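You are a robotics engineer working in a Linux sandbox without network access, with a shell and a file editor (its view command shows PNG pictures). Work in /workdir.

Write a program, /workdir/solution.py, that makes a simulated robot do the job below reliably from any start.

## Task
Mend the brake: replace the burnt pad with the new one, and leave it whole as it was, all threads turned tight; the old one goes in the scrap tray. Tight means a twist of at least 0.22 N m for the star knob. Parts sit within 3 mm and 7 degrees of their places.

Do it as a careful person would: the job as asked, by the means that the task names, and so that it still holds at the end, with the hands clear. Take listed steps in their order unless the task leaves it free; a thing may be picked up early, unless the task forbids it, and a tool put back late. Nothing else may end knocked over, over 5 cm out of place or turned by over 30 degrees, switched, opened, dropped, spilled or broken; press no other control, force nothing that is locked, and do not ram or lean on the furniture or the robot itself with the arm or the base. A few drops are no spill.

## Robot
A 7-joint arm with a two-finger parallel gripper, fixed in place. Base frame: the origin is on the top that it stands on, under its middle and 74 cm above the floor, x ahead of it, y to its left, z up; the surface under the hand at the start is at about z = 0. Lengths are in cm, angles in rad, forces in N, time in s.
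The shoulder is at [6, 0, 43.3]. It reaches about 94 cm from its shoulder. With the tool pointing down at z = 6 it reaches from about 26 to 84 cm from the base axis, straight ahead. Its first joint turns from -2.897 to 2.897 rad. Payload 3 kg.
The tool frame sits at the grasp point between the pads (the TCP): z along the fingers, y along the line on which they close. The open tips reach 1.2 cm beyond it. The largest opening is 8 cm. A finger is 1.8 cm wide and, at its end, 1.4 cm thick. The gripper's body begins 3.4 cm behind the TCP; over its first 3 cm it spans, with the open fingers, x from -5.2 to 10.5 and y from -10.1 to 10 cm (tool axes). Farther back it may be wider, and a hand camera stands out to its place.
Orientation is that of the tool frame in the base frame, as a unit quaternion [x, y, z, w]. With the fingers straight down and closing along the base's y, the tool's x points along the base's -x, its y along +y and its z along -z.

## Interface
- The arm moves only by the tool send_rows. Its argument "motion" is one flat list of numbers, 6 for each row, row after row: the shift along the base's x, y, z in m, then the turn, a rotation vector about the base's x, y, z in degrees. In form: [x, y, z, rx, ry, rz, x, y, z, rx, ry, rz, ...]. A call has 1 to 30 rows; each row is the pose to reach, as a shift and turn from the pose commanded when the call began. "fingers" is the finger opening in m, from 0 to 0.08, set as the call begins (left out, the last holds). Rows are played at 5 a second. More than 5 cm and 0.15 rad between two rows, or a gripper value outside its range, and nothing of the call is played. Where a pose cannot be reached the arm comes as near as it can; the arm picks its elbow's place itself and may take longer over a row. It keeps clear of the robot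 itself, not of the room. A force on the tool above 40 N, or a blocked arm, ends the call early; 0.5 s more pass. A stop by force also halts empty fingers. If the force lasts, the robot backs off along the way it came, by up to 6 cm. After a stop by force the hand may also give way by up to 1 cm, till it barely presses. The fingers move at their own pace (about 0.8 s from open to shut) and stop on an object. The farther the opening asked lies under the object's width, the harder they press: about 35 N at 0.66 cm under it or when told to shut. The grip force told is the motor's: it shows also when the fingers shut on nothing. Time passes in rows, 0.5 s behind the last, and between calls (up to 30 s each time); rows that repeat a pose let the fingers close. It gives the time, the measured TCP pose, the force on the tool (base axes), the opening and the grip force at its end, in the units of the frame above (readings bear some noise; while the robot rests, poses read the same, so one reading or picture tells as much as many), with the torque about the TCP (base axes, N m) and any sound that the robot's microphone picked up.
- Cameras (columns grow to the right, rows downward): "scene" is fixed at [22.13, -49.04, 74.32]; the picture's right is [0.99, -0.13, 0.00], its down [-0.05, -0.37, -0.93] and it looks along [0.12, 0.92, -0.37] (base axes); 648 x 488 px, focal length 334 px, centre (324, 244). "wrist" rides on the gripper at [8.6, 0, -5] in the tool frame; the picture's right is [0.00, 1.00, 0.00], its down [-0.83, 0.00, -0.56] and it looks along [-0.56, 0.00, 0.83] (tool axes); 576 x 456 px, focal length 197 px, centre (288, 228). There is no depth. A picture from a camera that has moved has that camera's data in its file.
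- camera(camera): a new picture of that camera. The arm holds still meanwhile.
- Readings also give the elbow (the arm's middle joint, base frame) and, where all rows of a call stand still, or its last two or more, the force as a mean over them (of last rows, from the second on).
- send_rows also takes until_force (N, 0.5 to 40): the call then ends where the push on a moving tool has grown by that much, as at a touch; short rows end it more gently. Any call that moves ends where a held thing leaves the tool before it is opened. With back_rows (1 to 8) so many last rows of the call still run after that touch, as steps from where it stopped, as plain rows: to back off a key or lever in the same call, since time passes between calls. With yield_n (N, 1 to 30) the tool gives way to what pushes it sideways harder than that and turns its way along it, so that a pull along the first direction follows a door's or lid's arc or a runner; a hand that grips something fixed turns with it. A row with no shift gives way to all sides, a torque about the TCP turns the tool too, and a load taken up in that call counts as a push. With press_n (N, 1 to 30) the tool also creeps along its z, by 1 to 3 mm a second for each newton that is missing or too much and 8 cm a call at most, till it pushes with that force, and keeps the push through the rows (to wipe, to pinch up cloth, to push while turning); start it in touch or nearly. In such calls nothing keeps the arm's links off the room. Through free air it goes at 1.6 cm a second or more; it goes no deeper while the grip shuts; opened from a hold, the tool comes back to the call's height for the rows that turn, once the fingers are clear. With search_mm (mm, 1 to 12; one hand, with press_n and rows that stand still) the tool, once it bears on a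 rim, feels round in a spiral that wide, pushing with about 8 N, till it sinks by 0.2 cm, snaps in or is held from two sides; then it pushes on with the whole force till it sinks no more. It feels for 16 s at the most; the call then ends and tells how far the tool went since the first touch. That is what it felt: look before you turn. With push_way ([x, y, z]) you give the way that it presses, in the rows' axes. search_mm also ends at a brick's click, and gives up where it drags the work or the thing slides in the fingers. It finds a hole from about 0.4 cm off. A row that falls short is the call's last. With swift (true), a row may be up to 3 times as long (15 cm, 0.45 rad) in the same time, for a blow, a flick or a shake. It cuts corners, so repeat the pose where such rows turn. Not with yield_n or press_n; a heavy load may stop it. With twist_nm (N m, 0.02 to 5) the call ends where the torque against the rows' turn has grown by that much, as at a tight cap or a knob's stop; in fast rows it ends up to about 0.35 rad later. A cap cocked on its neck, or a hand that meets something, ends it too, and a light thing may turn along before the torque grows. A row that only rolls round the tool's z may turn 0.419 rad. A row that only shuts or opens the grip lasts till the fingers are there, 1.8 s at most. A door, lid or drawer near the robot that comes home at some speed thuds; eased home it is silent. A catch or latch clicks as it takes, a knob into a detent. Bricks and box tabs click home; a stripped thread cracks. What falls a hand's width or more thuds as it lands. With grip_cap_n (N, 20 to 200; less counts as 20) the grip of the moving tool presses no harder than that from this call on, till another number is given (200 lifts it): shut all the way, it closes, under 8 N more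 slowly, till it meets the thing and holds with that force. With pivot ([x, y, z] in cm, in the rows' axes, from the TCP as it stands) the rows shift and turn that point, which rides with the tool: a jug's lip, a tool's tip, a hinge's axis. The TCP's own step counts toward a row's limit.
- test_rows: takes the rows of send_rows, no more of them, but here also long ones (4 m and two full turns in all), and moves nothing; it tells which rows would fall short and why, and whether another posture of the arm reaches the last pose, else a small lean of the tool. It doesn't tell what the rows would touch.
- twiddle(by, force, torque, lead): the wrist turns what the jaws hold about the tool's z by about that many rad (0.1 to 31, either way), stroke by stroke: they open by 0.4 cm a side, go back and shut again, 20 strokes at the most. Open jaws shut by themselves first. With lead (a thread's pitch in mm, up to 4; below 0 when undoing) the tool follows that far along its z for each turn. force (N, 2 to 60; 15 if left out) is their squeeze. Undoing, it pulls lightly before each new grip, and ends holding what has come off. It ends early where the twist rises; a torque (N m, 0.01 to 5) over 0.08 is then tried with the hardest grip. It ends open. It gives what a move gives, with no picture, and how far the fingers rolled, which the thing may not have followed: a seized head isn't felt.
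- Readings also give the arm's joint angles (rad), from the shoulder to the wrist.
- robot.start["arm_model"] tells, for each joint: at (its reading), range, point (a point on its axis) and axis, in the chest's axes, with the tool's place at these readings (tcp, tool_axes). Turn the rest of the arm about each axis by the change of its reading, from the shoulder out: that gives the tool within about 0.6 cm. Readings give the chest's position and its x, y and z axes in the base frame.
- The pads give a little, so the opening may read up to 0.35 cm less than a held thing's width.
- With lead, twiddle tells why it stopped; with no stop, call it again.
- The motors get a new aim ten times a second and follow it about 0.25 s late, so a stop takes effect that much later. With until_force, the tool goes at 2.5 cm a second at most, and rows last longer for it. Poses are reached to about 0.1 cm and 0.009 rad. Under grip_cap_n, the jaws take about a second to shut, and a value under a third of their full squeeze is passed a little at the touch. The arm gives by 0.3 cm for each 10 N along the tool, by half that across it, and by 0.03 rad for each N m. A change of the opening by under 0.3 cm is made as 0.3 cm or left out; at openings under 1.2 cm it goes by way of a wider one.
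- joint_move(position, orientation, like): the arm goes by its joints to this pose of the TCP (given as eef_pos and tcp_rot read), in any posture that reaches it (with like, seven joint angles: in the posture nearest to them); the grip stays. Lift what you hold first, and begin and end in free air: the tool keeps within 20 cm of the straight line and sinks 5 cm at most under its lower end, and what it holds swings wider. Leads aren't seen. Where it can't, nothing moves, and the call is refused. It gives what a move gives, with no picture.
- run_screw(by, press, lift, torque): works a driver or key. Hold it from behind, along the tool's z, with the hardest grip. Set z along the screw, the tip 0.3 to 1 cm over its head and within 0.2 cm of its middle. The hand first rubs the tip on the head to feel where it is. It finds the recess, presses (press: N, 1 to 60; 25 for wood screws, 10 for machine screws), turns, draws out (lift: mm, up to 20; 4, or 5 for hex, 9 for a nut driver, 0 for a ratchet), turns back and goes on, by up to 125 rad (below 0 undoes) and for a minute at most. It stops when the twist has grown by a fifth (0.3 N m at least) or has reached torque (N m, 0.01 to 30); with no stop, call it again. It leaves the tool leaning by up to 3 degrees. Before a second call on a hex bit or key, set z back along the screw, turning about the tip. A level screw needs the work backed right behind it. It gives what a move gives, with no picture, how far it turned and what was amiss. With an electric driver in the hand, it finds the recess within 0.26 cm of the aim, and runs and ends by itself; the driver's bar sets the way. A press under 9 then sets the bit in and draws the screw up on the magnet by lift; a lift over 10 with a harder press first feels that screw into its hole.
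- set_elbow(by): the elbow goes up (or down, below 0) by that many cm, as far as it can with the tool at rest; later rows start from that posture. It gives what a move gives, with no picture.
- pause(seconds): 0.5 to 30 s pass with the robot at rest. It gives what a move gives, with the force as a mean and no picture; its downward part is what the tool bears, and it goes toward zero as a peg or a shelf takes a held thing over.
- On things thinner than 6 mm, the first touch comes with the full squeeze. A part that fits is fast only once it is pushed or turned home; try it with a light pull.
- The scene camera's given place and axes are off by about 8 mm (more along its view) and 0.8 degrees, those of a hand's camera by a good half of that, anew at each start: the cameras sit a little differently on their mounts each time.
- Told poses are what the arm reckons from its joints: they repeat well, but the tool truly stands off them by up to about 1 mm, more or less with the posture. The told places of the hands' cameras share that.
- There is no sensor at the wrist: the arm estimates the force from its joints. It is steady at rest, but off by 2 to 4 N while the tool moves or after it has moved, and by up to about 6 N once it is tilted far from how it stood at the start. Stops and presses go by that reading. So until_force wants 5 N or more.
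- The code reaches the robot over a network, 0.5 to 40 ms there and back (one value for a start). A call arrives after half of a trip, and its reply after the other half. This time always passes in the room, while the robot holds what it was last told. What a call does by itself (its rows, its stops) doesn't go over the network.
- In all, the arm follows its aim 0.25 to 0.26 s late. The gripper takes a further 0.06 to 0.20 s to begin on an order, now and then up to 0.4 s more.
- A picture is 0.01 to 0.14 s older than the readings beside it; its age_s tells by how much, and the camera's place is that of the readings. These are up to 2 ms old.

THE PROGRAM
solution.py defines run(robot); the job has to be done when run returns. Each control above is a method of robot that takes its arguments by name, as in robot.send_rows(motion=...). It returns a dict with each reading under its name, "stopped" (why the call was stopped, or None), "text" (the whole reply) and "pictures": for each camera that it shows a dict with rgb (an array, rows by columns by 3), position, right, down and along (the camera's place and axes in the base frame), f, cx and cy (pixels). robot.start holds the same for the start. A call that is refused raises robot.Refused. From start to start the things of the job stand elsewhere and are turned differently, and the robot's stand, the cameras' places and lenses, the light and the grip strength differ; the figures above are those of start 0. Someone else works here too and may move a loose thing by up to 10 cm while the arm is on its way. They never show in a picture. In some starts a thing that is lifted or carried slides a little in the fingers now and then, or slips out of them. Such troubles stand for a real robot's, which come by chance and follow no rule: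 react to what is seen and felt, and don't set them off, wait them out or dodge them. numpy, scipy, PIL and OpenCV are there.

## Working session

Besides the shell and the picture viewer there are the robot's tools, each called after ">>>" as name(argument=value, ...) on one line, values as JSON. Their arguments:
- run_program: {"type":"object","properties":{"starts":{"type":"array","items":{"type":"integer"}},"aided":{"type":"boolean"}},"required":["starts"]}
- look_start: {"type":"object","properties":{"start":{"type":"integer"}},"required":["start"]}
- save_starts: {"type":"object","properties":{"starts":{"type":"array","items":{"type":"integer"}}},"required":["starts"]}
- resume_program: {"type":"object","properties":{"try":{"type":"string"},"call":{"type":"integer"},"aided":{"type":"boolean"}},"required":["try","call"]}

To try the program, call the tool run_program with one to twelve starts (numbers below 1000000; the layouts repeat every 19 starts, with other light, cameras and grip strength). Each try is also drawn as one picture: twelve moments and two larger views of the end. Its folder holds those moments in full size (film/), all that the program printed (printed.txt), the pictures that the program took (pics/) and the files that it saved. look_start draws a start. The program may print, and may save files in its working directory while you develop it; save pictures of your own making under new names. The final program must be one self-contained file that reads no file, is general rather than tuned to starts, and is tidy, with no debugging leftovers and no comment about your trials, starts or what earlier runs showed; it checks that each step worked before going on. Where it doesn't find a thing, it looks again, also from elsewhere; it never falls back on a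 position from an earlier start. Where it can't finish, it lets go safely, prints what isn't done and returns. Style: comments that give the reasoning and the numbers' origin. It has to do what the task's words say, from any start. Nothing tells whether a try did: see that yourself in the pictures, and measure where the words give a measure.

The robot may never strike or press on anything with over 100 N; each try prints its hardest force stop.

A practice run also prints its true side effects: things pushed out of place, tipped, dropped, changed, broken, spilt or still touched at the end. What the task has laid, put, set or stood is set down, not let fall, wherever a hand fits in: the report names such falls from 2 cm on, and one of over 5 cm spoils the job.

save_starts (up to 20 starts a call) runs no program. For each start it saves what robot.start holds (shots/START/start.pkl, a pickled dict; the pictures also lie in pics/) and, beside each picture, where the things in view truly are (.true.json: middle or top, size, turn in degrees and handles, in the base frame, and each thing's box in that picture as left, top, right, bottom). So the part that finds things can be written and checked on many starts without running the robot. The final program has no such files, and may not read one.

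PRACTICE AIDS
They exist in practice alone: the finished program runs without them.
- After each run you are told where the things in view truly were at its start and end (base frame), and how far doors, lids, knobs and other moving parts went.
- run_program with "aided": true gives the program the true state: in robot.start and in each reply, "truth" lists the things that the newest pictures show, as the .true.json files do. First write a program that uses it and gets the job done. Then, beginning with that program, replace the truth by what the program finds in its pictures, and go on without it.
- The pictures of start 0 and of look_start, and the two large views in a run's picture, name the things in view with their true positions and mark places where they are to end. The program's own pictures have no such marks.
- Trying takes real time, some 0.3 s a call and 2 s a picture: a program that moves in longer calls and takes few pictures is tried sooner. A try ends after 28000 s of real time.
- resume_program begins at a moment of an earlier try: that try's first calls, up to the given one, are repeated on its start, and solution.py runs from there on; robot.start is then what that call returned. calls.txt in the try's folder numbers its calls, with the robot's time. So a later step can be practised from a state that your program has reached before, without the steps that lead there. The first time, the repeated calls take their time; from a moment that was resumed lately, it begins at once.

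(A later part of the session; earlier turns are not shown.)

```bash
cd /workdir; cat dev/src/1_shapes.py dev/src/2_vision.py
```

```text
"""Mend the reel brake: swap the burnt pad for the new one and build the stack up again.

From the top the spindle carries the star knob, the spring, the thrust ring, the hub and the
pad. The first four are taken off and stood on the bench, the burnt pad goes to the scrap tray,
the new pad goes on, and the four return in reverse order; the knob is screwed down to a torque.

Everything is found with the wrist camera, by fitting the outlines of known shapes. Every loose
thing is looked at just before it is taken, and again in the hand before it is put anywhere.

Lengths are in cm, angles in rad, forces in N. A pose is a 4 x 4 matrix in the base frame.
"""
from dataclasses import dataclass, replace

import cv2
import numpy as np
from scipy.optimize import least_squares
from scipy.spatial import cKDTree
from scipy.spatial.transform import Rotation

DEG = np.pi / 180
UP = np.array([0.0, 0.0, 1.0])


class Trouble(Exception):
    """A step did not work out; it may be tried again after a fresh look."""


# ---------------------------------------------------------------------------------------------
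# Geometry
# ---------------------------------------------------------------------------------------------

def turn(vector):
    return Rotation.from_rotvec(vector).as_matrix()


def frame(position, rotation):
    pose = np.eye(4)
    pose[:3, :3], pose[:3, 3] = rotation, position
    return pose


def upright(xy, z, yaw):
    return frame([xy[0], xy[1], z], turn(yaw * UP))


def apply(pose, points):
    return np.asarray(points) @ pose[:3, :3].T + pose[:3, 3]


def heading(yaw):
    return np.array([np.cos(yaw), np.sin(yaw), 0.0])


def wrap(angle, period=2 * np.pi):
    return (angle + period / 2) % period - period / 2


def yaw_of(pose):
    return np.arctan2(pose[1, 0], pose[0, 0])


def tilt_of(pose):
    return np.arccos(np.clip(pose[2, 2], -1, 1))


def gap(a, b):
    """Level distance between two points."""
    return float(np.hypot(a[0] - b[0], a[1] - b[1]))


# ---------------------------------------------------------------------------------------------
# The things. Their sizes were measured in close pictures and between the jaws.
# ---------------------------------------------------------------------------------------------

def circle(radius, count=48):
    angle = np.arange(count) * 2 * np.pi / count
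    return radius * np.c_[np.cos(angle), np.sin(angle)]


def rectangle(length, width, corner, count=30):
    """Outline of a rectangle whose corners are cut off by `corner`."""
    sides = []
    for k, (out, along) in enumerate([(length, width), (width, length)] * 2):
        side = np.c_[np.full(count, out / 2), np.linspace(-1, 1, count) * (along / 2 - corner)]
        sides.append(side @ turn(k * 90 * DEG * UP)[:2, :2].T)
    return np.vstack(sides)


def star():
    """The knob: six lobes of radius 2.4, two of them on its y axis, between V notches."""
    angle = np.arange(90) * 4 * DEG
    radius = np.minimum(2.4, 1.8 + 0.6 * abs(wrap(angle, 60 * DEG)) / (14 * DEG))
    return radius[:, None] * circle(1, 90)


@dataclass(eq=False)
class Shape:
    """A pile of flat slabs about the z axis, with the origin in the middle of the underside."""
    name: str
    colour: str
    slabs: list                 # (outline, lowest z, highest z)
    hole: np.ndarray = None     # outline of the hole that runs through all slabs
    period: float = 0.0         # the turn about z after which it looks the same; 0 if round
    rests: tuple = (0.0,)       # tilts of its axis at which it can lie on the bench
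    seat: float = 0.0           # height of its underside in the finished brake
    width: float = 0.0          # its width between the jaws
    grip: float = 0.0           # height of the lowest finger corner over its underside

    def __post_init__(self):
        self.points = np.vstack([np.c_[outline, np.full(len(outline), z)]
                                 for outline, low, high in self.slabs for z in (low, high)])
        self.height = self.points[:, 2].max()
        self.radius = np.hypot(*self.points[:, :2].T).max()
        self.middle = self.height / 2 * UP


SQUARE_HOLE = rectangle(1.9, 1.9, 0.1, 8)
KNOB = Shape("star knob", "red", [(circle(1.1, 24), 0, 1.0), (star(), 1.0, 2.5)], circle(0.55, 16),
             60 * DEG, (0, 40 * DEG, 90 * DEG, 180 * DEG), seat=11.4, width=4.8, grip=0.8)
SPRING = Shape("spring", "coil", [(circle(1.0), 0, 3.2), (circle(1.16), 0.2, 3.0)],
               rests=(0, 90 * DEG), seat=8.2, width=2.4, grip=0.6)
RING = Shape("thrust ring", "yellow", [(circle(1.6), 0, 0.9)], circle(0.66, 24),
             seat=7.3, width=3.2, grip=0.12)
HUB = Shape("hub", "grey", [(circle(2.9), 0, 0.8), (circle(1.87), 0.8, 3.4)], circle(0.68, 24),
            rests=(0, 111 * DEG, 180 * DEG), seat=3.9, width=3.8, grip=1.1)
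NEW_PAD = Shape("new pad", "tan", [(circle(2.9), 0, 0.9)], SQUARE_HOLE, 90 * DEG,
                seat=3.0, width=5.8, grip=0.12)
OLD_PAD = replace(NEW_PAD, name="burnt pad", colour="black", slabs=[(circle(2.85), 0, 0.8)],
                  hole=None, period=0.0)    # its hole is as dark as the rest
PLATE = Shape("brake", "green", [(rectangle(14, 9, 0.4), 0, 1.0)], period=180 * DEG)
TRAY = Shape("scrap tray", "red", [(rectangle(14, 11, 1.2), 0, 3.0)], period=180 * DEG)

TRAY_FLOOR, TRAY_WALL = 0.3, 0.6
BOSS_RADIUS, SPINDLE_RADIUS, SPINDLE_TOP = 2.45, 0.6, 12.7


# ---------------------------------------------------------------------------------------------
# Seeing
# ---------------------------------------------------------------------------------------------

def finger_blocks(opening):
    """The corners, in the tool frame, of each finger's tip and of its shank, which slants outward."""
    tip = [(0.0, 1.2), (1.5, 1.2), (1.6, -0.9), (0.0, -0.9)]
    shank = [(0.3, -0.8), (1.6, -0.2), (2.9, -2.4), (2.9, -3.6), (0.9, -3.6)]
    return [np.array([[x, side * (opening / 2 + y), z] for x in (-0.9, 0.9) for y, z in profile])
            for side in (-1, 1) for profile in (tip, shank)]


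def disc(radius):
    return cv2.getStructuringElement(cv2.MORPH_ELLIPSE, (2 * radius + 1, 2 * radius + 1))


def sample(image, uv):
    """The image at fractional pixel positions; zero outside it."""
    flat = np.clip(np.nan_to_num(uv), -1e4, 1e4).reshape(len(uv), -1, 2).astype(np.float32)
    values = cv2.remap(image.astype(np.float32), flat, None, cv2.INTER_LINEAR)
    return values.reshape(uv.shape[:-1] + image.shape[2:])


def camera_pose(picture):
    axes = np.column_stack([picture[key] for key in ("right", "down", "along")])
    return frame(picture["position"], Rotation.from_matrix(axes).as_matrix())


class View:
    """One wrist picture, sorted into colours, with the camera's place."""

    def __init__(self, picture, hand, opening, mount_error):
        self.rgb = np.asarray(picture["rgb"], np.float32)
        self.focal, self.centre = picture["f"], np.array([picture["cx"], picture["cy"]])
        self.told = camera_pose(picture)
        self.correct(mount_error)
        self.clear = self._beside_hand(hand, opening)
        self.colours = self._sort_colours()

    def correct(self, error):
        self.pose = self.told @ frame(error[:3], turn(error[3:]))
        self.eye = self.pose[:3, 3]

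    def project(self, points):
        local = (np.asarray(points) - self.eye) @ self.pose[:3, :3]
        return local[..., :2] / np.maximum(local[..., 2:], 0.1) * self.focal + self.centre

    def ground(self, uv, z):
        """Where the rays through these pixels meet the level z."""
        flat = (np.asarray(uv, float) - self.centre) / self.focal
        rays = np.concatenate([flat, np.ones_like(flat[..., :1])], -1) @ self.pose[:3, :3].T
        return self.eye + rays * (z - self.eye[2]) / np.minimum(rays[..., 2:], -0.01)

    def _beside_hand(self, hand, opening):
        covered = np.zeros(self.rgb.shape[:2], np.uint8)
        covered[int(self.project(apply(hand, [2.1, 0, -3.4]))[1]) - 4:] = 1     # the hand's body
        for block in finger_blocks(opening):
            cv2.fillConvexPoly(covered, cv2.convexHull(np.int32(self.project(apply(hand, block)))), 1)
        return cv2.dilate(covered, disc(3)) == 0

    def _sort_colours(self):
        """Masks by log colour ratios, which stay the same in the arm's deep shadow.

        The bench fills most of every picture, so its blue sets the white balance. The values
        (red, blue) are then: bench (-0.32, 0.22), plate (-0.16, -0.13), knob and tray (1.1, -0.1),
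        new pad (0.3, -0.5), brass and spring (0.3, -1.3), hub and burnt pad (0, 0).
        """
        smooth = cv2.GaussianBlur(self.rgb, (0, 0), 0.6) + 2
        light = smooth.max(2)
        red, blue = (np.log(smooth[..., k] / smooth[..., 1]) for k in (0, 2))
        bench = (blue - red > 0.3) & (light > 50)
        if bench.mean() > 0.1:
            red -= np.clip(np.median(red[bench]) + 0.32, -0.1, 0.1)
            blue -= np.clip(np.median(blue[bench]) - 0.22, -0.07, 0.07)
        self.warmth = red - blue
        lit = light > 14
        bench = (self.warmth < -0.27) & (blue > 0.05)
        green = (red < -0.05) & (red + blue < -0.14) & (blue <= 0.05)
        crimson = (red > 0.27) & (blue > -0.55 * red)      # gloss pales the knob's top to pink
        golden = (red > 0.03) & ~crimson & lit      # highlights pale it, dark shadows look brown
        grey = ~bench & ~green & (self.warmth < 0.3)
        masks = {"blue": bench & lit, "green": green & lit, "red": crimson & lit,
                 "tan": golden & (blue < np.where(light > 60, -0.18, -0.45)),
                 "yellow": golden & (blue < np.where(light > 90, -0.3, -0.7)),
                 "grey": grey & (light > 22), "black": ~bench & ~green & (self.warmth < 0.85),
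                 "lit": lit}
        # The spring's bore and the gaps between its turns are black.
        enclosed = cv2.morphologyEx(np.uint8(masks["yellow"]), cv2.MORPH_CLOSE, disc(20)) > 0
        masks["coil"] = masks["yellow"] | enclosed & ((light < 25) | ~bench & ~green)
        return {name: mask & self.clear for name, mask in masks.items()}

    def silhouette(self, shape, pose):
        def prism(outline, low, high):
            return [np.int32(np.clip(self.project(apply(pose, np.c_[outline, np.full(len(outline), z)])),
                                     -4000, 4000) * 16) for z in (low, high)]

        mask = np.zeros(self.clear.shape, np.uint8)
        for slab in shape.slabs:
            low, high = prism(*slab)
            for face in [low, high, *np.stack([low, high, np.roll(high, 1, 0), np.roll(low, 1, 0)], 1)]:
                cv2.fillPoly(mask, [face], 1, shift=4)
        if shape.hole is not None:
            ends = [cv2.fillPoly(np.zeros_like(mask), [end], 1, shift=4)
                    for end in prism(shape.hole, 0, shape.height)]
            mask &= 1 - (ends[0] & ends[1])
        return mask

    def shows(self, shape, pose):
        """The share of the shape's silhouette that has its colour; None where it is out of sight."""
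        whole = cv2.erode(self.silhouette(shape, pose), disc(1)) > 0
        seen = whole & self.clear
        corners = self.project(apply(pose, shape.points))
        if sample(self.clear, corners).mean() < 0.5 or seen.sum() < max(20, 0.5 * whole.sum()):
            return None
        return self.colours[shape.colour][seen].mean()

    def _outline(self, shape, pose):
        """Points of the shape that lie on its silhouette, and their outward normals in the picture."""
        eye = apply(np.linalg.inv(pose), self.eye)
        walls = list(shape.slabs)
        if shape.hole is not None:
            walls.append((shape.hole[::-1], 0, shape.height))
        points, tangents = [], []
        for outline, low, high in walls:
            along = np.roll(outline, -1, 0) - np.roll(outline, 1, 0)
            faces_eye = ((eye[:2] - outline) * along[:, ::-1]) @ [1, -1] > 0
            for z, cap_faces_eye in ((low, eye[2] < low), (high, eye[2] > high)):
                rim = faces_eye != cap_faces_eye
                points += [[x, y, z] for x, y in outline[rim]]
                tangents += [[x, y, 0] for x, y in along[rim]]
            for x, y in outline[faces_eye != np.roll(faces_eye, 1)]:
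                heights = np.arange(low + 0.2, high - 0.1, 0.2)
                points += [[x, y, z] for z in heights]
                tangents += [UP] * len(heights)
        points, tangents = np.array(points), np.array(tangents)
        uv = self.project(apply(pose, points))
        normals = (self.project(apply(pose, points + 0.01 * tangents)) - uv)[:, ::-1] * [1, -1]
        normals /= np.linalg.norm(normals, axis=1, keepdims=True) + 1e-9
        mask = self.silhouette(shape, pose)
        side = sample(mask, uv - 2 * normals) - sample(mask, uv + 2 * normals)
        keep = (abs(side) > 0.6) & (sample(self.clear, uv) > 0.99)
        return points[keep], (normals * np.sign(side)[:, None])[keep]

    def _edges(self, colour, uv, normals, reach):
        """Along each normal: how far off the colour ends, and whether it ends there at all."""
        steps = np.arange(-reach - 3, reach + 3.1, 0.5)
        lines = uv[:, None] + normals[:, None] * steps[:, None]
        total = np.cumsum(sample(self.colours[colour], lines), 1)
        drop = (2 * total[:, 6:-6] - total[:, :-12] - total[:, 12:]) / 6
        offsets = steps[6:-6] + 0.25
        best = np.argmax(drop - 0.2 * abs(offsets) / reach, 1)
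        found = drop[np.arange(len(uv)), best] > 0.5
        # Blur moves a colour border toward its darker side; the steepest change marks the edge.
        fine = offsets[best, None] + np.arange(-2, 2.1, 0.5)
        profile = sample(self.rgb, uv[:, None] + normals[:, None] * fine[..., None])
        change = np.linalg.norm(profile[:, 2:] - profile[:, :-2], axis=2) ** 4 + 1e-6
        offset = (change * fine[:, 1:-1]).sum(1) / change.sum(1)
        return offset, found & (sample(self.clear, uv + normals * (offset[:, None] + 1.5)) > 0.99)

    def match(self, shape, pose, reach):
        """Pair the shape's outline with edges at most `reach` pixels away.

        Returns which points found one, and a function that gives their misses for any pose.
        """
        points, normals = self._outline(shape, pose)
        if len(points) < 12:
            return np.zeros(12, bool), lambda trial: np.zeros(12)
        uv = self.project(apply(pose, points))
        offset, found = self._edges(shape.colour, uv, normals, reach)
        return found, lambda trial: ((self.project(apply(trial, points)) - uv) * normals).sum(1) - offset

    def blobs(self, shape):
        """Patches of the shape's colour and about its size, with bench, plate or tray round them."""
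        ground = self.colours["blue"] | self.colours["green"] | self.colours["red"]
        mask = cv2.morphologyEx(np.uint8(self.colours[shape.colour]), cv2.MORPH_OPEN, disc(1))
        count, labels, stats, centres = cv2.connectedComponentsWithStats(
            cv2.morphologyEx(mask, cv2.MORPH_CLOSE, disc(2)))
        for k in range(1, count):
            ray = self.ground(centres[k], shape.height / 2) - self.eye
            depth = ray @ self.pose[:3, 2]
            area = stats[k, cv2.CC_STAT_AREA] * (depth / self.focal) ** 3 * self.focal / -ray[2]
            if stats[k, cv2.CC_STAT_AREA] < 25 or not 0.5 < area / shape.radius ** 2 < 14:
                continue
            blob = np.uint8(labels == k)
            around = (cv2.dilate(blob, disc(8)) > cv2.dilate(blob, disc(3))) & self.colours["lit"]
            if around.any() and ground[around].mean() > 0.4:
                yield blob, centres[k]

    def overlap(self, shape, pose, blob):
        mask = self.silhouette(shape, pose) & self.clear
        return (mask & blob).sum() / max(1, (mask | blob).sum())

    def spin(self, shape, pose):
        """The part turned about its own axis so that the square hole or the lobes match best."""
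        vote = np.where(self.colours[shape.colour], 1, -1) * self.clear
        turned = [pose @ upright((0, 0), 0, yaw)
                  for yaw in np.linspace(-shape.period / 2, shape.period / 2, 12, endpoint=False)]
        for trial in turned:    # a toppled knob rolls on its lobes
            trial[2, 3] += apply(pose, shape.points)[:, 2].min() - apply(trial, shape.points)[:, 2].min()
        return max(turned, key=lambda trial: (self.silhouette(shape, trial) * vote).sum())

    def find(self, shape, floor=lambda point: 0.0):
        """Every place where the shape seems to rest, as (quality, pose), the best first."""
        finds = []
        for blob, centre in self.blobs(shape):
            for tilt in shape.rests:
                guesses = []
                for yaw in np.arange(0, 2 * np.pi if np.sin(tilt) > 0.01 else 0.1, 20 * DEG):
                    rotation = turn(yaw * UP) @ turn([0, tilt, 0])
                    lift = floor(self.ground(centre, 1.0)) - (shape.points @ rotation[2]).min()
                    middle = rotation @ shape.points.mean(0)
                    guesses.append(frame(self.ground(centre, lift + middle[2]) - middle, rotation))
                pose = max(guesses, key=lambda guess: self.overlap(shape, guess, blob))
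                pose, support = fit([self], shape, pose, RESTING)
                if shape.period:
                    pose, support = fit([self], shape, self.spin(shape, pose), RESTING, reaches=(4, 3, 2))
                finds.append((support * self.overlap(shape, pose, blob), pose))
        return sorted(finds, key=lambda find: -find[0])

    def scan(self, shape):
        """The best place for the plate or the tray, as (quality, pose).

        These are often partly hidden, and the leaflet shows drawings of the brake. So the test is
        a template: the thing's colour inside its outline, and bare bench all round it.
        """
        x, y = np.meshgrid(*[np.arange(-70, 70, 0.5) + self.eye[k] for k in (0, 1)])
        uv = self.project(np.dstack([x, y, np.full_like(x, shape.height)]))
        own, bench = sample(self.colours[shape.colour], uv), sample(self.colours["blue"], uv)
        near = np.dstack(np.meshgrid(*[np.arange(-12, 12.1, 0.5)] * 2))
        best = (0.0, np.eye(4))
        for yaw in np.arange(0, np.pi, 10 * DEG):
            out = (abs(near @ turn(yaw * UP)[:2, :2]) - shape.points[:, :2].max(0)).max(2)
            inside, around = np.float32(out < 0), np.float32((out > 0.7) & (out < 2.5))
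            match = cv2.filter2D(own, -1, inside / inside.sum()) * cv2.filter2D(bench, -1, around / around.sum())
            k = np.unravel_index(match.argmax(), match.shape)
            if match[k] > best[0]:
                best = (match[k], upright((x[k], y[k]), 0, yaw))
        pose, support = fit([self], shape, best[1], RESTING)
        return best[0] * support, pose

    def specks(self):
        """The middles of the small paint specks on the bench, in pixels."""
        usual = cv2.medianBlur(np.uint8(np.clip(self.warmth * 100 + 128, 0, 255)), 15)
        excess = cv2.GaussianBlur(self.warmth, (0, 0), 0.8) - (usual - 128.0) / 100
        bench = cv2.erode(cv2.medianBlur(np.uint8(self.colours["blue"]), 15), disc(7))
        count, labels, stats, _ = cv2.connectedComponentsWithStats(np.uint8(excess > 0.13) & bench)
        rows, columns = np.indices(labels.shape)
        weight, u, v = (np.bincount(labels.ravel(), ((excess - 0.11) * factor).ravel(), count)[1:]
                        for factor in (1, columns, rows))
        size = stats[1:, cv2.CC_STAT_AREA]
        return (np.c_[u, v] / weight[:, None])[(size > 2) & (size < 120)]


# How far a guess may be off: shifts along and turns about the level axes ahead, left and up.
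RESTING = np.array([2.0, 2.0, 0.0, 0.0, 0.0, 0.5])
LEANING = np.array([2.0, 2.0, 1.0, 0.3, 0.3, 0.5])
IN_HAND = np.array([0.4, 0.2, 0.3, 0.0, 0.08, 0.1])
ON_SPINDLE = np.array([0.1, 0.1, 0.5, 0.0, 0.0, 0.5])


def fit(views, shape, guess, freedom, yaw=0.0, reaches=(10, 5, 3, 2)):
    """Move the guessed pose till the shape's outline lies on the edges in all the views.

    Returns the pose and the share of the outline that found its edge. `yaw` is what "ahead" means
    for `freedom`; `reaches` are the search ranges of the rounds, in pixels.
    """
    axes, middle = turn(yaw * UP), apply(guess, shape.middle)
    if not shape.period and np.sin(tilt_of(guess)) < 0.2:
        freedom = freedom * [1, 1, 1, 1, 1, 0]

    def moved(change):
        shift, rotation = axes @ (change * freedom)[:3], turn(axes @ (change * freedom)[3:])
        return frame(middle + shift - rotation @ middle, rotation) @ guess

    def misses(change):
        return np.concatenate([miss(moved(change)) for _, miss in matches])

    change = np.zeros(6)
    for reach in reaches:
        matches = [view.match(shape, moved(change), reach) for view in views]
        found = np.concatenate([found for found, _ in matches])
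        slopes = np.column_stack([(misses(change + 0.01 * k) - misses(change)) / 0.01 for k in np.eye(6)])
        for _ in range(4):
            errors = misses(change)
            # Neighbouring points err alike, so each counts as if it were 2 pixels uncertain.
            weighted = slopes.T * found / (1 + (errors / (0.35 * reach)) ** 2) / 2 ** 2
            change = change - np.linalg.solve(weighted @ slopes + np.eye(6), weighted @ errors + change)
    return moved(change), float(np.mean(found & (abs(misses(change)) < 1.5)))


def calibrate(views):
    """How the camera sits off its told place: the error that makes all views agree on the specks.

    Returns the error (shift and turn in the camera's axes) and the number of specks that agree.
    """
    specks = [view.specks() for view in views]
    owner = np.concatenate([np.full(len(s), k) for k, s in enumerate(specks)])
    expected = np.array([0.5] * 3 + [0.01] * 3)     # about 5 mm and half a degree, as specified

    def on_bench(error):
        for view in views:
            view.correct(error)
        return np.vstack([view.ground(s, 0.0) for view, s in zip(views, specks)])

    def misses(error):
        points = on_bench(error)
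        return ((points[a] - points[b])[:, :2] / pixel[:, None]).ravel()

    error, agreeing = np.zeros(6), 0
    for radius in (2.0, 1.5, 1.0, 0.7, 0.5, 0.3, 0.3):
        points = on_bench(error)
        distance = np.linalg.norm(points - np.array([view.eye for view in views])[owner], axis=1)
        a, b = cKDTree(points).query_pairs(radius, output_type="ndarray").T
        useful = (owner[a] != owner[b]) & (np.maximum(distance[a], distance[b]) < 65)
        a, b = a[useful], b[useful]
        pixel = np.hypot(distance[a], distance[b]) / views[0].focal
        error = least_squares(lambda e: np.r_[misses(e), 0.3 * e / expected], error, x_scale=expected,
                              loss="cauchy", f_scale=1.5 * radius).x
        agreeing = int(np.sum(np.hypot(*misses(error).reshape(-1, 2).T) < 0.6))
    on_bench(error)
    return error, agreeing
```

```bash
cd /workdir; cat dev/src/3_arm.py dev/src/4_bench.py
```

```text
# ---------------------------------------------------------------------------------------------
# Moving. A stance is (x, y, z, yaw, pitch): the jaws always close along a level line. With a
# pitch the hand leans toward heading(yaw), which brings its camera over the grasp point.
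# ---------------------------------------------------------------------------------------------

SHOULDER = np.array([6.0, 0.0])
MID_TWIST = 45 * DEG    # the yaw, from the arm's bearing, that centres the last joint
WRIST_RADIUS = 6.0


def hand_poses(stances):
    flat = np.reshape(stances, (-1, 5))
    poses = np.tile(np.eye(4), (len(flat), 1, 1))
    poses[:, :3, :3] = Rotation.from_euler("ZY", flat[:, 3:]).as_matrix() * [-1, 1, -1]
    poses[:, :3, 3] = flat[:, :3]
    return poses.reshape(np.shape(stances)[:-1] + (4, 4))


def raised(stance, by):
    return stance + np.array([0, 0, by, 0, 0])


def at_height(stance, z):
    return raised(stance, z - stance[2])


def bearing(point):
    return np.arctan2(point[..., 1] - SHOULDER[1], point[..., 0] - SHOULDER[0])


def twist(stance):
    return MID_TWIST + wrap(stance[..., 3] - bearing(stance) - MID_TWIST)


def between(start, end, step=3.0, eased=True, bulge=0.0):
    """Rows from one stance to another: round the shoulder, and never past the last joint's stop.

    `bulge` is how far the middle of the way swings outward.
    """
    a, b = (np.array([bearing(s), gap(s, SHOULDER), s[2], twist(s), s[4]]) for s in (start, end))
    change = b - a
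    length = np.linalg.norm([change[0] * max(a[1], b[1]), abs(change[1]) + 3 * abs(bulge), change[2]])
    rows = max(length / step, np.hypot(change[0] + change[3], change[4]) / 0.12)
    share = np.linspace(0, 1, int(rows * (1.5 if eased else 1)) + 2)[1:]
    share = share ** 2 * (3 - 2 * share) if eased else share
    angle, radius, z, spin, pitch = (a + np.outer(share, change)).T
    radius += bulge * np.sin(np.pi * share)
    return np.c_[SHOULDER + radius[:, None] * np.c_[np.cos(angle), np.sin(angle)], z, angle + spin, pitch]


def way(start, goal, z, bulge, ramps):
    """Rows up to the height z, across, and down to the goal: straight up and down, or by ramps."""
    if not ramps:
        rise, fall = at_height(start, z), at_height(goal, z)
        return np.vstack([between(start, rise), between(rise, fall, bulge=bulge), between(fall, goal)])
    path = between(start, goal, 2.5, bulge=bulge)
    slopes = [end[2] + np.hypot(*(path - end)[:, :2].T) for end in (start, goal)]
    path[:, 2] = np.maximum(path[:, 2], np.minimum(z, np.minimum(*slopes)))
    return path


class Arm:
    """The robot's readings, its moves and its kinematics."""

    GRIP_FORCE = 35     # ten times the weight of the hub, the heaviest part
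    TOUCH = 6           # just above what the force estimate drifts by in motion

    def __init__(self, robot):
        self.robot = robot
        self.read(robot.start)
        self.mount = np.linalg.inv(self.pose) @ camera_pose(robot.start["pictures"]["wrist"])
        self.mount_error = np.zeros(6)
        model = robot.start["arm_model"]
        chest = frame(robot.start["chest position"], np.transpose(robot.start["chest axes"]))
        self.rest, self.limits = np.array(model["at"]), np.array(model["range"])
        self.pivots, self.axes = apply(chest, model["point"]), np.array(model["axis"]) @ chest[:3, :3].T
        self.tool = chest @ frame(model["tcp"], np.transpose(model["tool_axes"]))
        self.limits[3, 0] = 0.47    # the elbow's angle with the arm at full stretch

    def read(self, reply):
        self.pose = frame(reply["eef_pos"], Rotation.from_quat(reply["tcp_rot"]).as_matrix())
        self.opening, self.stopped = reply["gripper_width"], reply["stopped"] or ""
        self.joints = np.array(reply["joint angles"])
        return reply

    @property
    def stance(self):
        yaw = np.arctan2(-self.pose[0, 1], self.pose[1, 1])
        return np.r_[self.pose[:3, 3], yaw, np.arctan2(-self.pose[:3, 2] @ heading(yaw), -self.pose[2, 2])]

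    @property
    def empty(self):
        """The jaws are shut farther than any part allows; the bare spindle is 1.2 cm thick."""
        return self.opening < 1.6

    def look(self):
        picture = self.robot.camera(camera="wrist")["pictures"]["wrist"]
        self.pose = camera_pose(picture) @ np.linalg.inv(self.mount)
        return View(picture, self.pose, self.opening, self.mount_error)

    def _rows(self, path):
        """Rows count from the pose as measured, so tracking errors do not add up."""
        poses = hand_poses(path)
        turns = Rotation.from_matrix(poses[:, :3, :3] @ self.pose[:3, :3].T).as_rotvec() / DEG
        return np.c_[(poses[:, :3, 3] - self.pose[:3, 3]) / 100, turns].ravel().tolist()

    def can_follow(self, path):
        few = path[np.unique(np.linspace(0, len(path) - 1, 30).round().astype(int))]
        return "would fall short" not in self.robot.test_rows(motion=self._rows(few))

    def follow(self, path, **options):
        """Play the rows. True if they ran through, False if the touch asked for ended them."""
        path = np.vstack([path, path[-1]])
        for rows in np.array_split(path, len(path) // 24 + 1):    # each under half a turn
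            if "leant on" in self.read(self.robot.send_rows(motion=self._rows(rows), **options))["text"]:
                raise Trouble("the arm touched something")
            if "as much as was asked" in self.stopped:
                return False
            if self.stopped:
                raise Trouble(self.stopped)
            if np.linalg.norm(self.pose[:3, 3] - rows[-1, :3]) > 1.0:
                raise Trouble("the arm fell short of its goal")
        return True

    def go(self, stance, step=3.0):
        self.follow(between(self.stance, stance, step))

    def try_rows(self, stance):
        path = between(self.stance, stance)
        return self.can_follow(path) and self.follow(path)

    def try_joints(self, stance):
        """Swing through free air into the elbow-up posture, which rows cannot always get back to."""
        pose = hand_poses(stance)
        try:
            self.read(self.robot.joint_move(
                position=pose[:3, 3].tolist(), orientation=Rotation.from_matrix(pose[:3, :3]).as_quat().tolist(),
                like=[float(bearing(stance)), -0.45, 0, 2.5, 0, 1.1, float(-twist(stance))]))
        except self.robot.Refused:
            return False
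        return not self.stopped

    def feel(self, stance, step, force=TOUCH):
        """Move till something is touched; True if the stance was reached untouched.

        The stop takes a quarter second, so `step`, the length of a row, sets how hard it lands.
        """
        return self.follow(between(self.stance, stance, step, eased=False), until_force=force)

    def feel_round(self):
        """Press down lightly and spiral, till the held part drops over what it has caught on."""
        self.read(self.robot.send_rows(motion=[0.0] * 12, press_n=8, search_mm=3, push_way=[0, 0, -1]))
        if self.empty:
            raise Trouble("the part left the jaws")

    def set_jaws(self, opening):
        self.read(self.robot.send_rows(motion=[0.0] * 6 * (3 if opening else 6),
                                       fingers=min(opening, 8.0) / 100, grip_cap_n=self.GRIP_FORCE))

    def roll(self, angle, **options):
        """Turn the hand about the vertical, on the spot."""
        yaws = np.linspace(0, angle, int(abs(angle) / 0.12) + 2)
        self.follow(self.stance + np.outer(yaws, [0, 0, 0, 1, 0]), **options)

    def nudge(self, degrees):
        """Turn a little about the vertical, and return the torque about it."""
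        rows = [0, 0, 0, 0, 0, degrees / 2, 0, 0, 0, 0, 0, degrees]
        return self.read(self.robot.send_rows(motion=rows))["wrist_torque"][2]

    def twiddle(self, **settings):
        return self.read(self.robot.twiddle(**settings))["fingers rolled"]

    def lift_elbow(self):
        """The third joint is near zero with the elbow on top; the arm does not return there by itself."""
        if abs(self.joints[2]) > 0.25:
            self.read(self.robot.set_elbow(by=20))

    def unwind(self):
        """Twiddling leaves the last joint near a stop and the elbow swung out: bring both back."""
        wound = wrap(twist(self.stance) + self.joints[6]) - self.joints[6] - MID_TWIST
        self.roll(-wound)
        self.lift_elbow()

    def _chain(self, joints):
        """For many postures at once: the tool's poses, and each joint's pivot and axis."""
        turns = turn((self.axes * (joints - self.rest)[..., None]).reshape(-1, 3)).reshape(-1, 7, 3, 3)
        links = np.tile(np.eye(4), (len(joints), 7, 1, 1))
        links[..., :3, :3] = turns
        links[..., :3, 3] = self.pivots - np.einsum("njab,jb->nja", turns, self.pivots)
        for k in range(1, 7):
            links[:, k] = links[:, k - 1] @ links[:, k]
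        pivots = np.einsum("njab,jb->nja", links[..., :3, :3], self.pivots) + links[..., :3, 3]
        return links[:, 6] @ self.tool, pivots, np.einsum("njab,jb->nja", links[..., :3, :3], self.axes)

    def postures(self, stances):
        """For the elbow-up posture at each stance: the joints' least distance from a stop, and the
        middles of balls of radius WRIST_RADIUS that cover the forearm's lower half and the wrist.
        """
        goals, low, high = hand_poses(stances), *self.limits.T
        joints = np.tile([0, 0.4, 0, 2.0, 0, 0.8, 0], (len(stances), 1))
        joints[:, 0], joints[:, 6] = bearing(stances), -twist(stances)
        for k in range(36):
            tools, pivots, axes = self._chain(joints)
            # 30 cm of shift weigh as much as a radian of turn.
            turns = Rotation.from_matrix(goals[:, :3, :3] @ tools[:, :3, :3].swapaxes(1, 2))
            error = np.c_[(goals - tools)[:, :3, 3] / 30, turns.as_rotvec()][..., None]
            slopes = np.dstack([np.cross(axes, tools[:, None, :3, 3] - pivots) / 30, axes])
            inverse = slopes @ np.linalg.inv(slopes.swapaxes(1, 2) @ slopes + 1e-3 * np.eye(6))
            wish = -0.3 * ((2 * joints - low - high) / (high - low)) ** 5 - 0.1 * joints * np.eye(7)[2]
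            wish = wish[..., None] * (k < 30)
            change = (wish + inverse @ (error - slopes.swapaxes(1, 2) @ wish))[..., 0]
            joints = np.clip(joints + change / np.maximum(1, abs(change).max(1, keepdims=True) / 0.4), low, high)
        margin = np.minimum(joints - low, high - joints).min(1)
        # The forearm carries the wrist on a cheek, which stands 13 cm out along the sixth axis.
        wrist, forearm = pivots[:, 5], pivots[:, 3] - pivots[:, 5]
        balls = [wrist + share * forearm + out * axes[:, 5]
                 for share, cheek in ((0, 8), (0.2, 7), (0.4, 5)) for out in (0, cheek)]
        return (np.where(np.linalg.norm(error, axis=(1, 2)) < 0.003, margin, -1.0),
                np.stack(balls + [goals[:, :3] @ [0, 0, -21, 1]], 1))


# ---------------------------------------------------------------------------------------------
# What stands where, and how much room the hand has
# ---------------------------------------------------------------------------------------------

BARRED = 1e6    # the cost of a stance that cannot be taken


def skin(x, y, z):
    """Points 1.3 cm apart on the faces of a box."""
    grid = np.stack(np.meshgrid(*[np.linspace(a, b, int((b - a) / 1.3) + 2) for a, b in (x, y, z)]), -1)
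    inner = np.zeros(grid.shape[:3], bool)
    inner[1:-1, 1:-1, 1:-1] = True
    return grid[~inner]


HAND_BODY = np.vstack([skin((-2.1, 2.1), (-10.3, 10.3), (-11.0, -3.4)),     # body
                       skin((-5.2, -2.1), (-1.8, 1.8), (-8.5, -4.5)),       # box on its back
                       skin((7.6, 11.2), (-1.8, 1.8), (-8.8, -4.5)),        # camera
                       skin((2.1, 7.6), (-1.0, 1.0), (-10.5, -7.5)),        # the camera's stalk
                       skin((-4.5, 4.5), (-10.0, 4.5), (-17.0, -11.5))[::3]])   # last link


def finger_points(opening):
    return np.vstack([block * share + np.roll(block, 1, 0) * (1 - share)
                      for block in finger_blocks(opening) for share in (1.0, 0.5)])


def pillar(pose, half_sizes, radius, top):
    """An obstacle that rises from the bench: a rectangle grown by a radius, up to `top`."""
    return [*pose[:2, 3], yaw_of(pose), *half_sizes, radius, top]


def shortfall(have, want):
    return np.maximum(0, 1 - have / want) ** 2


class Bench:
    """The known things as pillars, and a map of the bare bench for everything else."""

    STAND = pillar(upright((-2.5, 4.5), 0, 0), (17.5, 17.5), 0, 10.0)   # the robot's own foot plate
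    TALL = 28.0     # what is unknown counts as this high: a little over the leaflet
    SPAN = 130      # the map reaches this far from the base, in cells of 1 cm

    def __init__(self):
        self.plate = self.tray = self.room = None
        self.stack = [OLD_PAD, HUB, RING, SPRING, KNOB]     # on the spindle, from below
        self.loose = {}                                     # shape -> pose, for the other parts

    def seat(self, shape):
        return self.plate @ upright((0, 0), shape.seat, 0)

    def floor(self, point):
        """The height of what a part lies on at this point."""
        for pose, shape, z in ((self.plate, PLATE, PLATE.height), (self.tray, TRAY, TRAY_FLOOR)):
            if pose is not None and all(abs(apply(np.linalg.inv(pose), point)[:2]) < shape.points[:, :2].max(0)):
                return z
        return 0.0

    def in_tray(self, shape):
        points = apply(np.linalg.inv(self.tray) @ self.loose[shape], shape.points)
        return bool(np.all(abs(points[:, :2]) < TRAY.points[:, :2].max(0)) and points[:, 2].min() < 1.5)

    def pillars(self, skip=None):
        found = [self.STAND]
        if self.plate is not None:
            found.append(pillar(self.plate, (7.0, 4.5), 0, PLATE.height))
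            found += [pillar(self.plate @ upright((x, y), 0, 0), (0, 0), 0.6, 1.5)      # its bolts
                      for x in (-5.7, 5.7) for y in (-3.2, 3.2)]
            if skip not in self.stack:
                found.append(pillar(self.plate, (0, 0), BOSS_RADIUS, OLD_PAD.seat))
                found.append(pillar(self.plate, (0, 0), SPINDLE_RADIUS, SPINDLE_TOP))
                found += [pillar(self.plate, (0, 0), part.radius, part.seat + part.height) for part in self.stack]
        if self.tray is not None:
            half, wall = TRAY.points[:, :2].max(0) - TRAY_WALL / 2, TRAY_WALL / 2
            found += [pillar(self.tray @ upright(side * half * across, 0, 0), half * across[::-1], wall, TRAY.height)
                      for side in (-1, 1) for across in np.eye(2)]
        for shape, pose in self.loose.items():
            if shape is not skip:
                points, middle = apply(pose, shape.points), apply(pose, shape.middle)
                radius = np.hypot(*(points - middle)[:, :2].T).max()
                found.append(pillar(upright(middle, 0, 0), (0, 0), radius, points[:, 2].max()))
        return np.array(found)

    @staticmethod
    def _beside(points, pillar_):
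        """Level distance from a pillar's wall; negative inside."""
        x, y, yaw, half_length, half_width, radius, _ = np.float32(pillar_)
        dx, dy, cos, sin = points[..., 0] - x, points[..., 1] - y, np.cos(yaw), np.sin(yaw)
        along, across = abs(dx * cos + dy * sin) - half_length, abs(dy * cos - dx * sin) - half_width
        return np.hypot(np.maximum(along, 0), np.maximum(across, 0)) - radius

    def map(self, views):
        """Bench is wherever some view shows blue or a known thing stands; the rest is unknown."""
        x, y = np.meshgrid(*[np.arange(-self.SPAN, self.SPAN + 1.0)] * 2)
        cells = np.dstack([x, y, np.zeros_like(x)])
        bare = np.any([sample(cv2.medianBlur(np.uint8(view.colours["blue"]), 5), view.project(cells)) > 0.5
                       for view in views], 0)
        for known in self.pillars():
            bare |= self._beside(cells, known) < 2.5     # with the strip that it hides or shades
        if self.tray is not None:
            bare |= self._beside(cells, pillar(self.tray, TRAY.points[:, :2].max(0), 0, 0)) <= 0
        bare = cv2.morphologyEx(np.uint8(bare), cv2.MORPH_CLOSE, disc(3))
        self.room = (cv2.distanceTransform(bare, cv2.DIST_L2, 5)
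                     - cv2.distanceTransform(1 - bare, cv2.DIST_L2, 5))

    def block(self, point):
        """Something unknown stands at this point."""
        x, y = np.meshgrid(*[np.arange(-self.SPAN, self.SPAN + 1.0)] * 2)
        self.room = np.minimum(self.room, np.hypot(x - point[0], y - point[1]) + 2)

    def room_at(self, points):
        """Level distance to the bench's edge or the nearest unknown thing; negative beyond it."""
        cell = np.clip(np.round(np.asarray(points)[..., :2]).astype(int) + self.SPAN, 0, 2 * self.SPAN)
        return self.room[cell[..., 1], cell[..., 0]]

    def crowding(self, spots, radius):
        """The cost of standing a part at these spots: it wants room for the hand all round."""
        return (sum(shortfall(self._beside(spots, p) - radius, 9.0) for p in self.pillars())
                + 4 * shortfall(self.room_at(spots), 22.0))

    def risk(self, points, skip=None, thickness=0.0):
        """The cost of each set of points (first axis) coming near things.

        Known things are placed to 2 mm or so and bar a stance that comes closer. The unknown only
        costs, though dearly: much of it is the empty space beyond the bench's edge.
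        """
        cost = np.zeros(len(points))
        low, high = points.min((0, 1)), points.max((0, 1))
        for known in self.pillars(skip):
            reach = np.hypot(*known[3:5]) + known[5] + thickness + 2
            if any(known[:2] < low[:2] - reach) or any(known[:2] > high[:2] + reach):
                continue
            distance = np.hypot(np.maximum(self._beside(points, known), 0),
                                np.maximum(points[..., 2] - known[6], 0)).min(1) - thickness
            cost += 2 * shortfall(distance, 2.0) + BARRED * (distance < 0.12)
        if self.room is not None:
            room, above = self.room_at(points), points[..., 2] - self.TALL
            distance = np.where((room > 0) & (above > 0), np.hypot(room, above), np.maximum(room, above))
            cost += 4 * shortfall(distance.min(1) - thickness, 5.0)
        return cost
```

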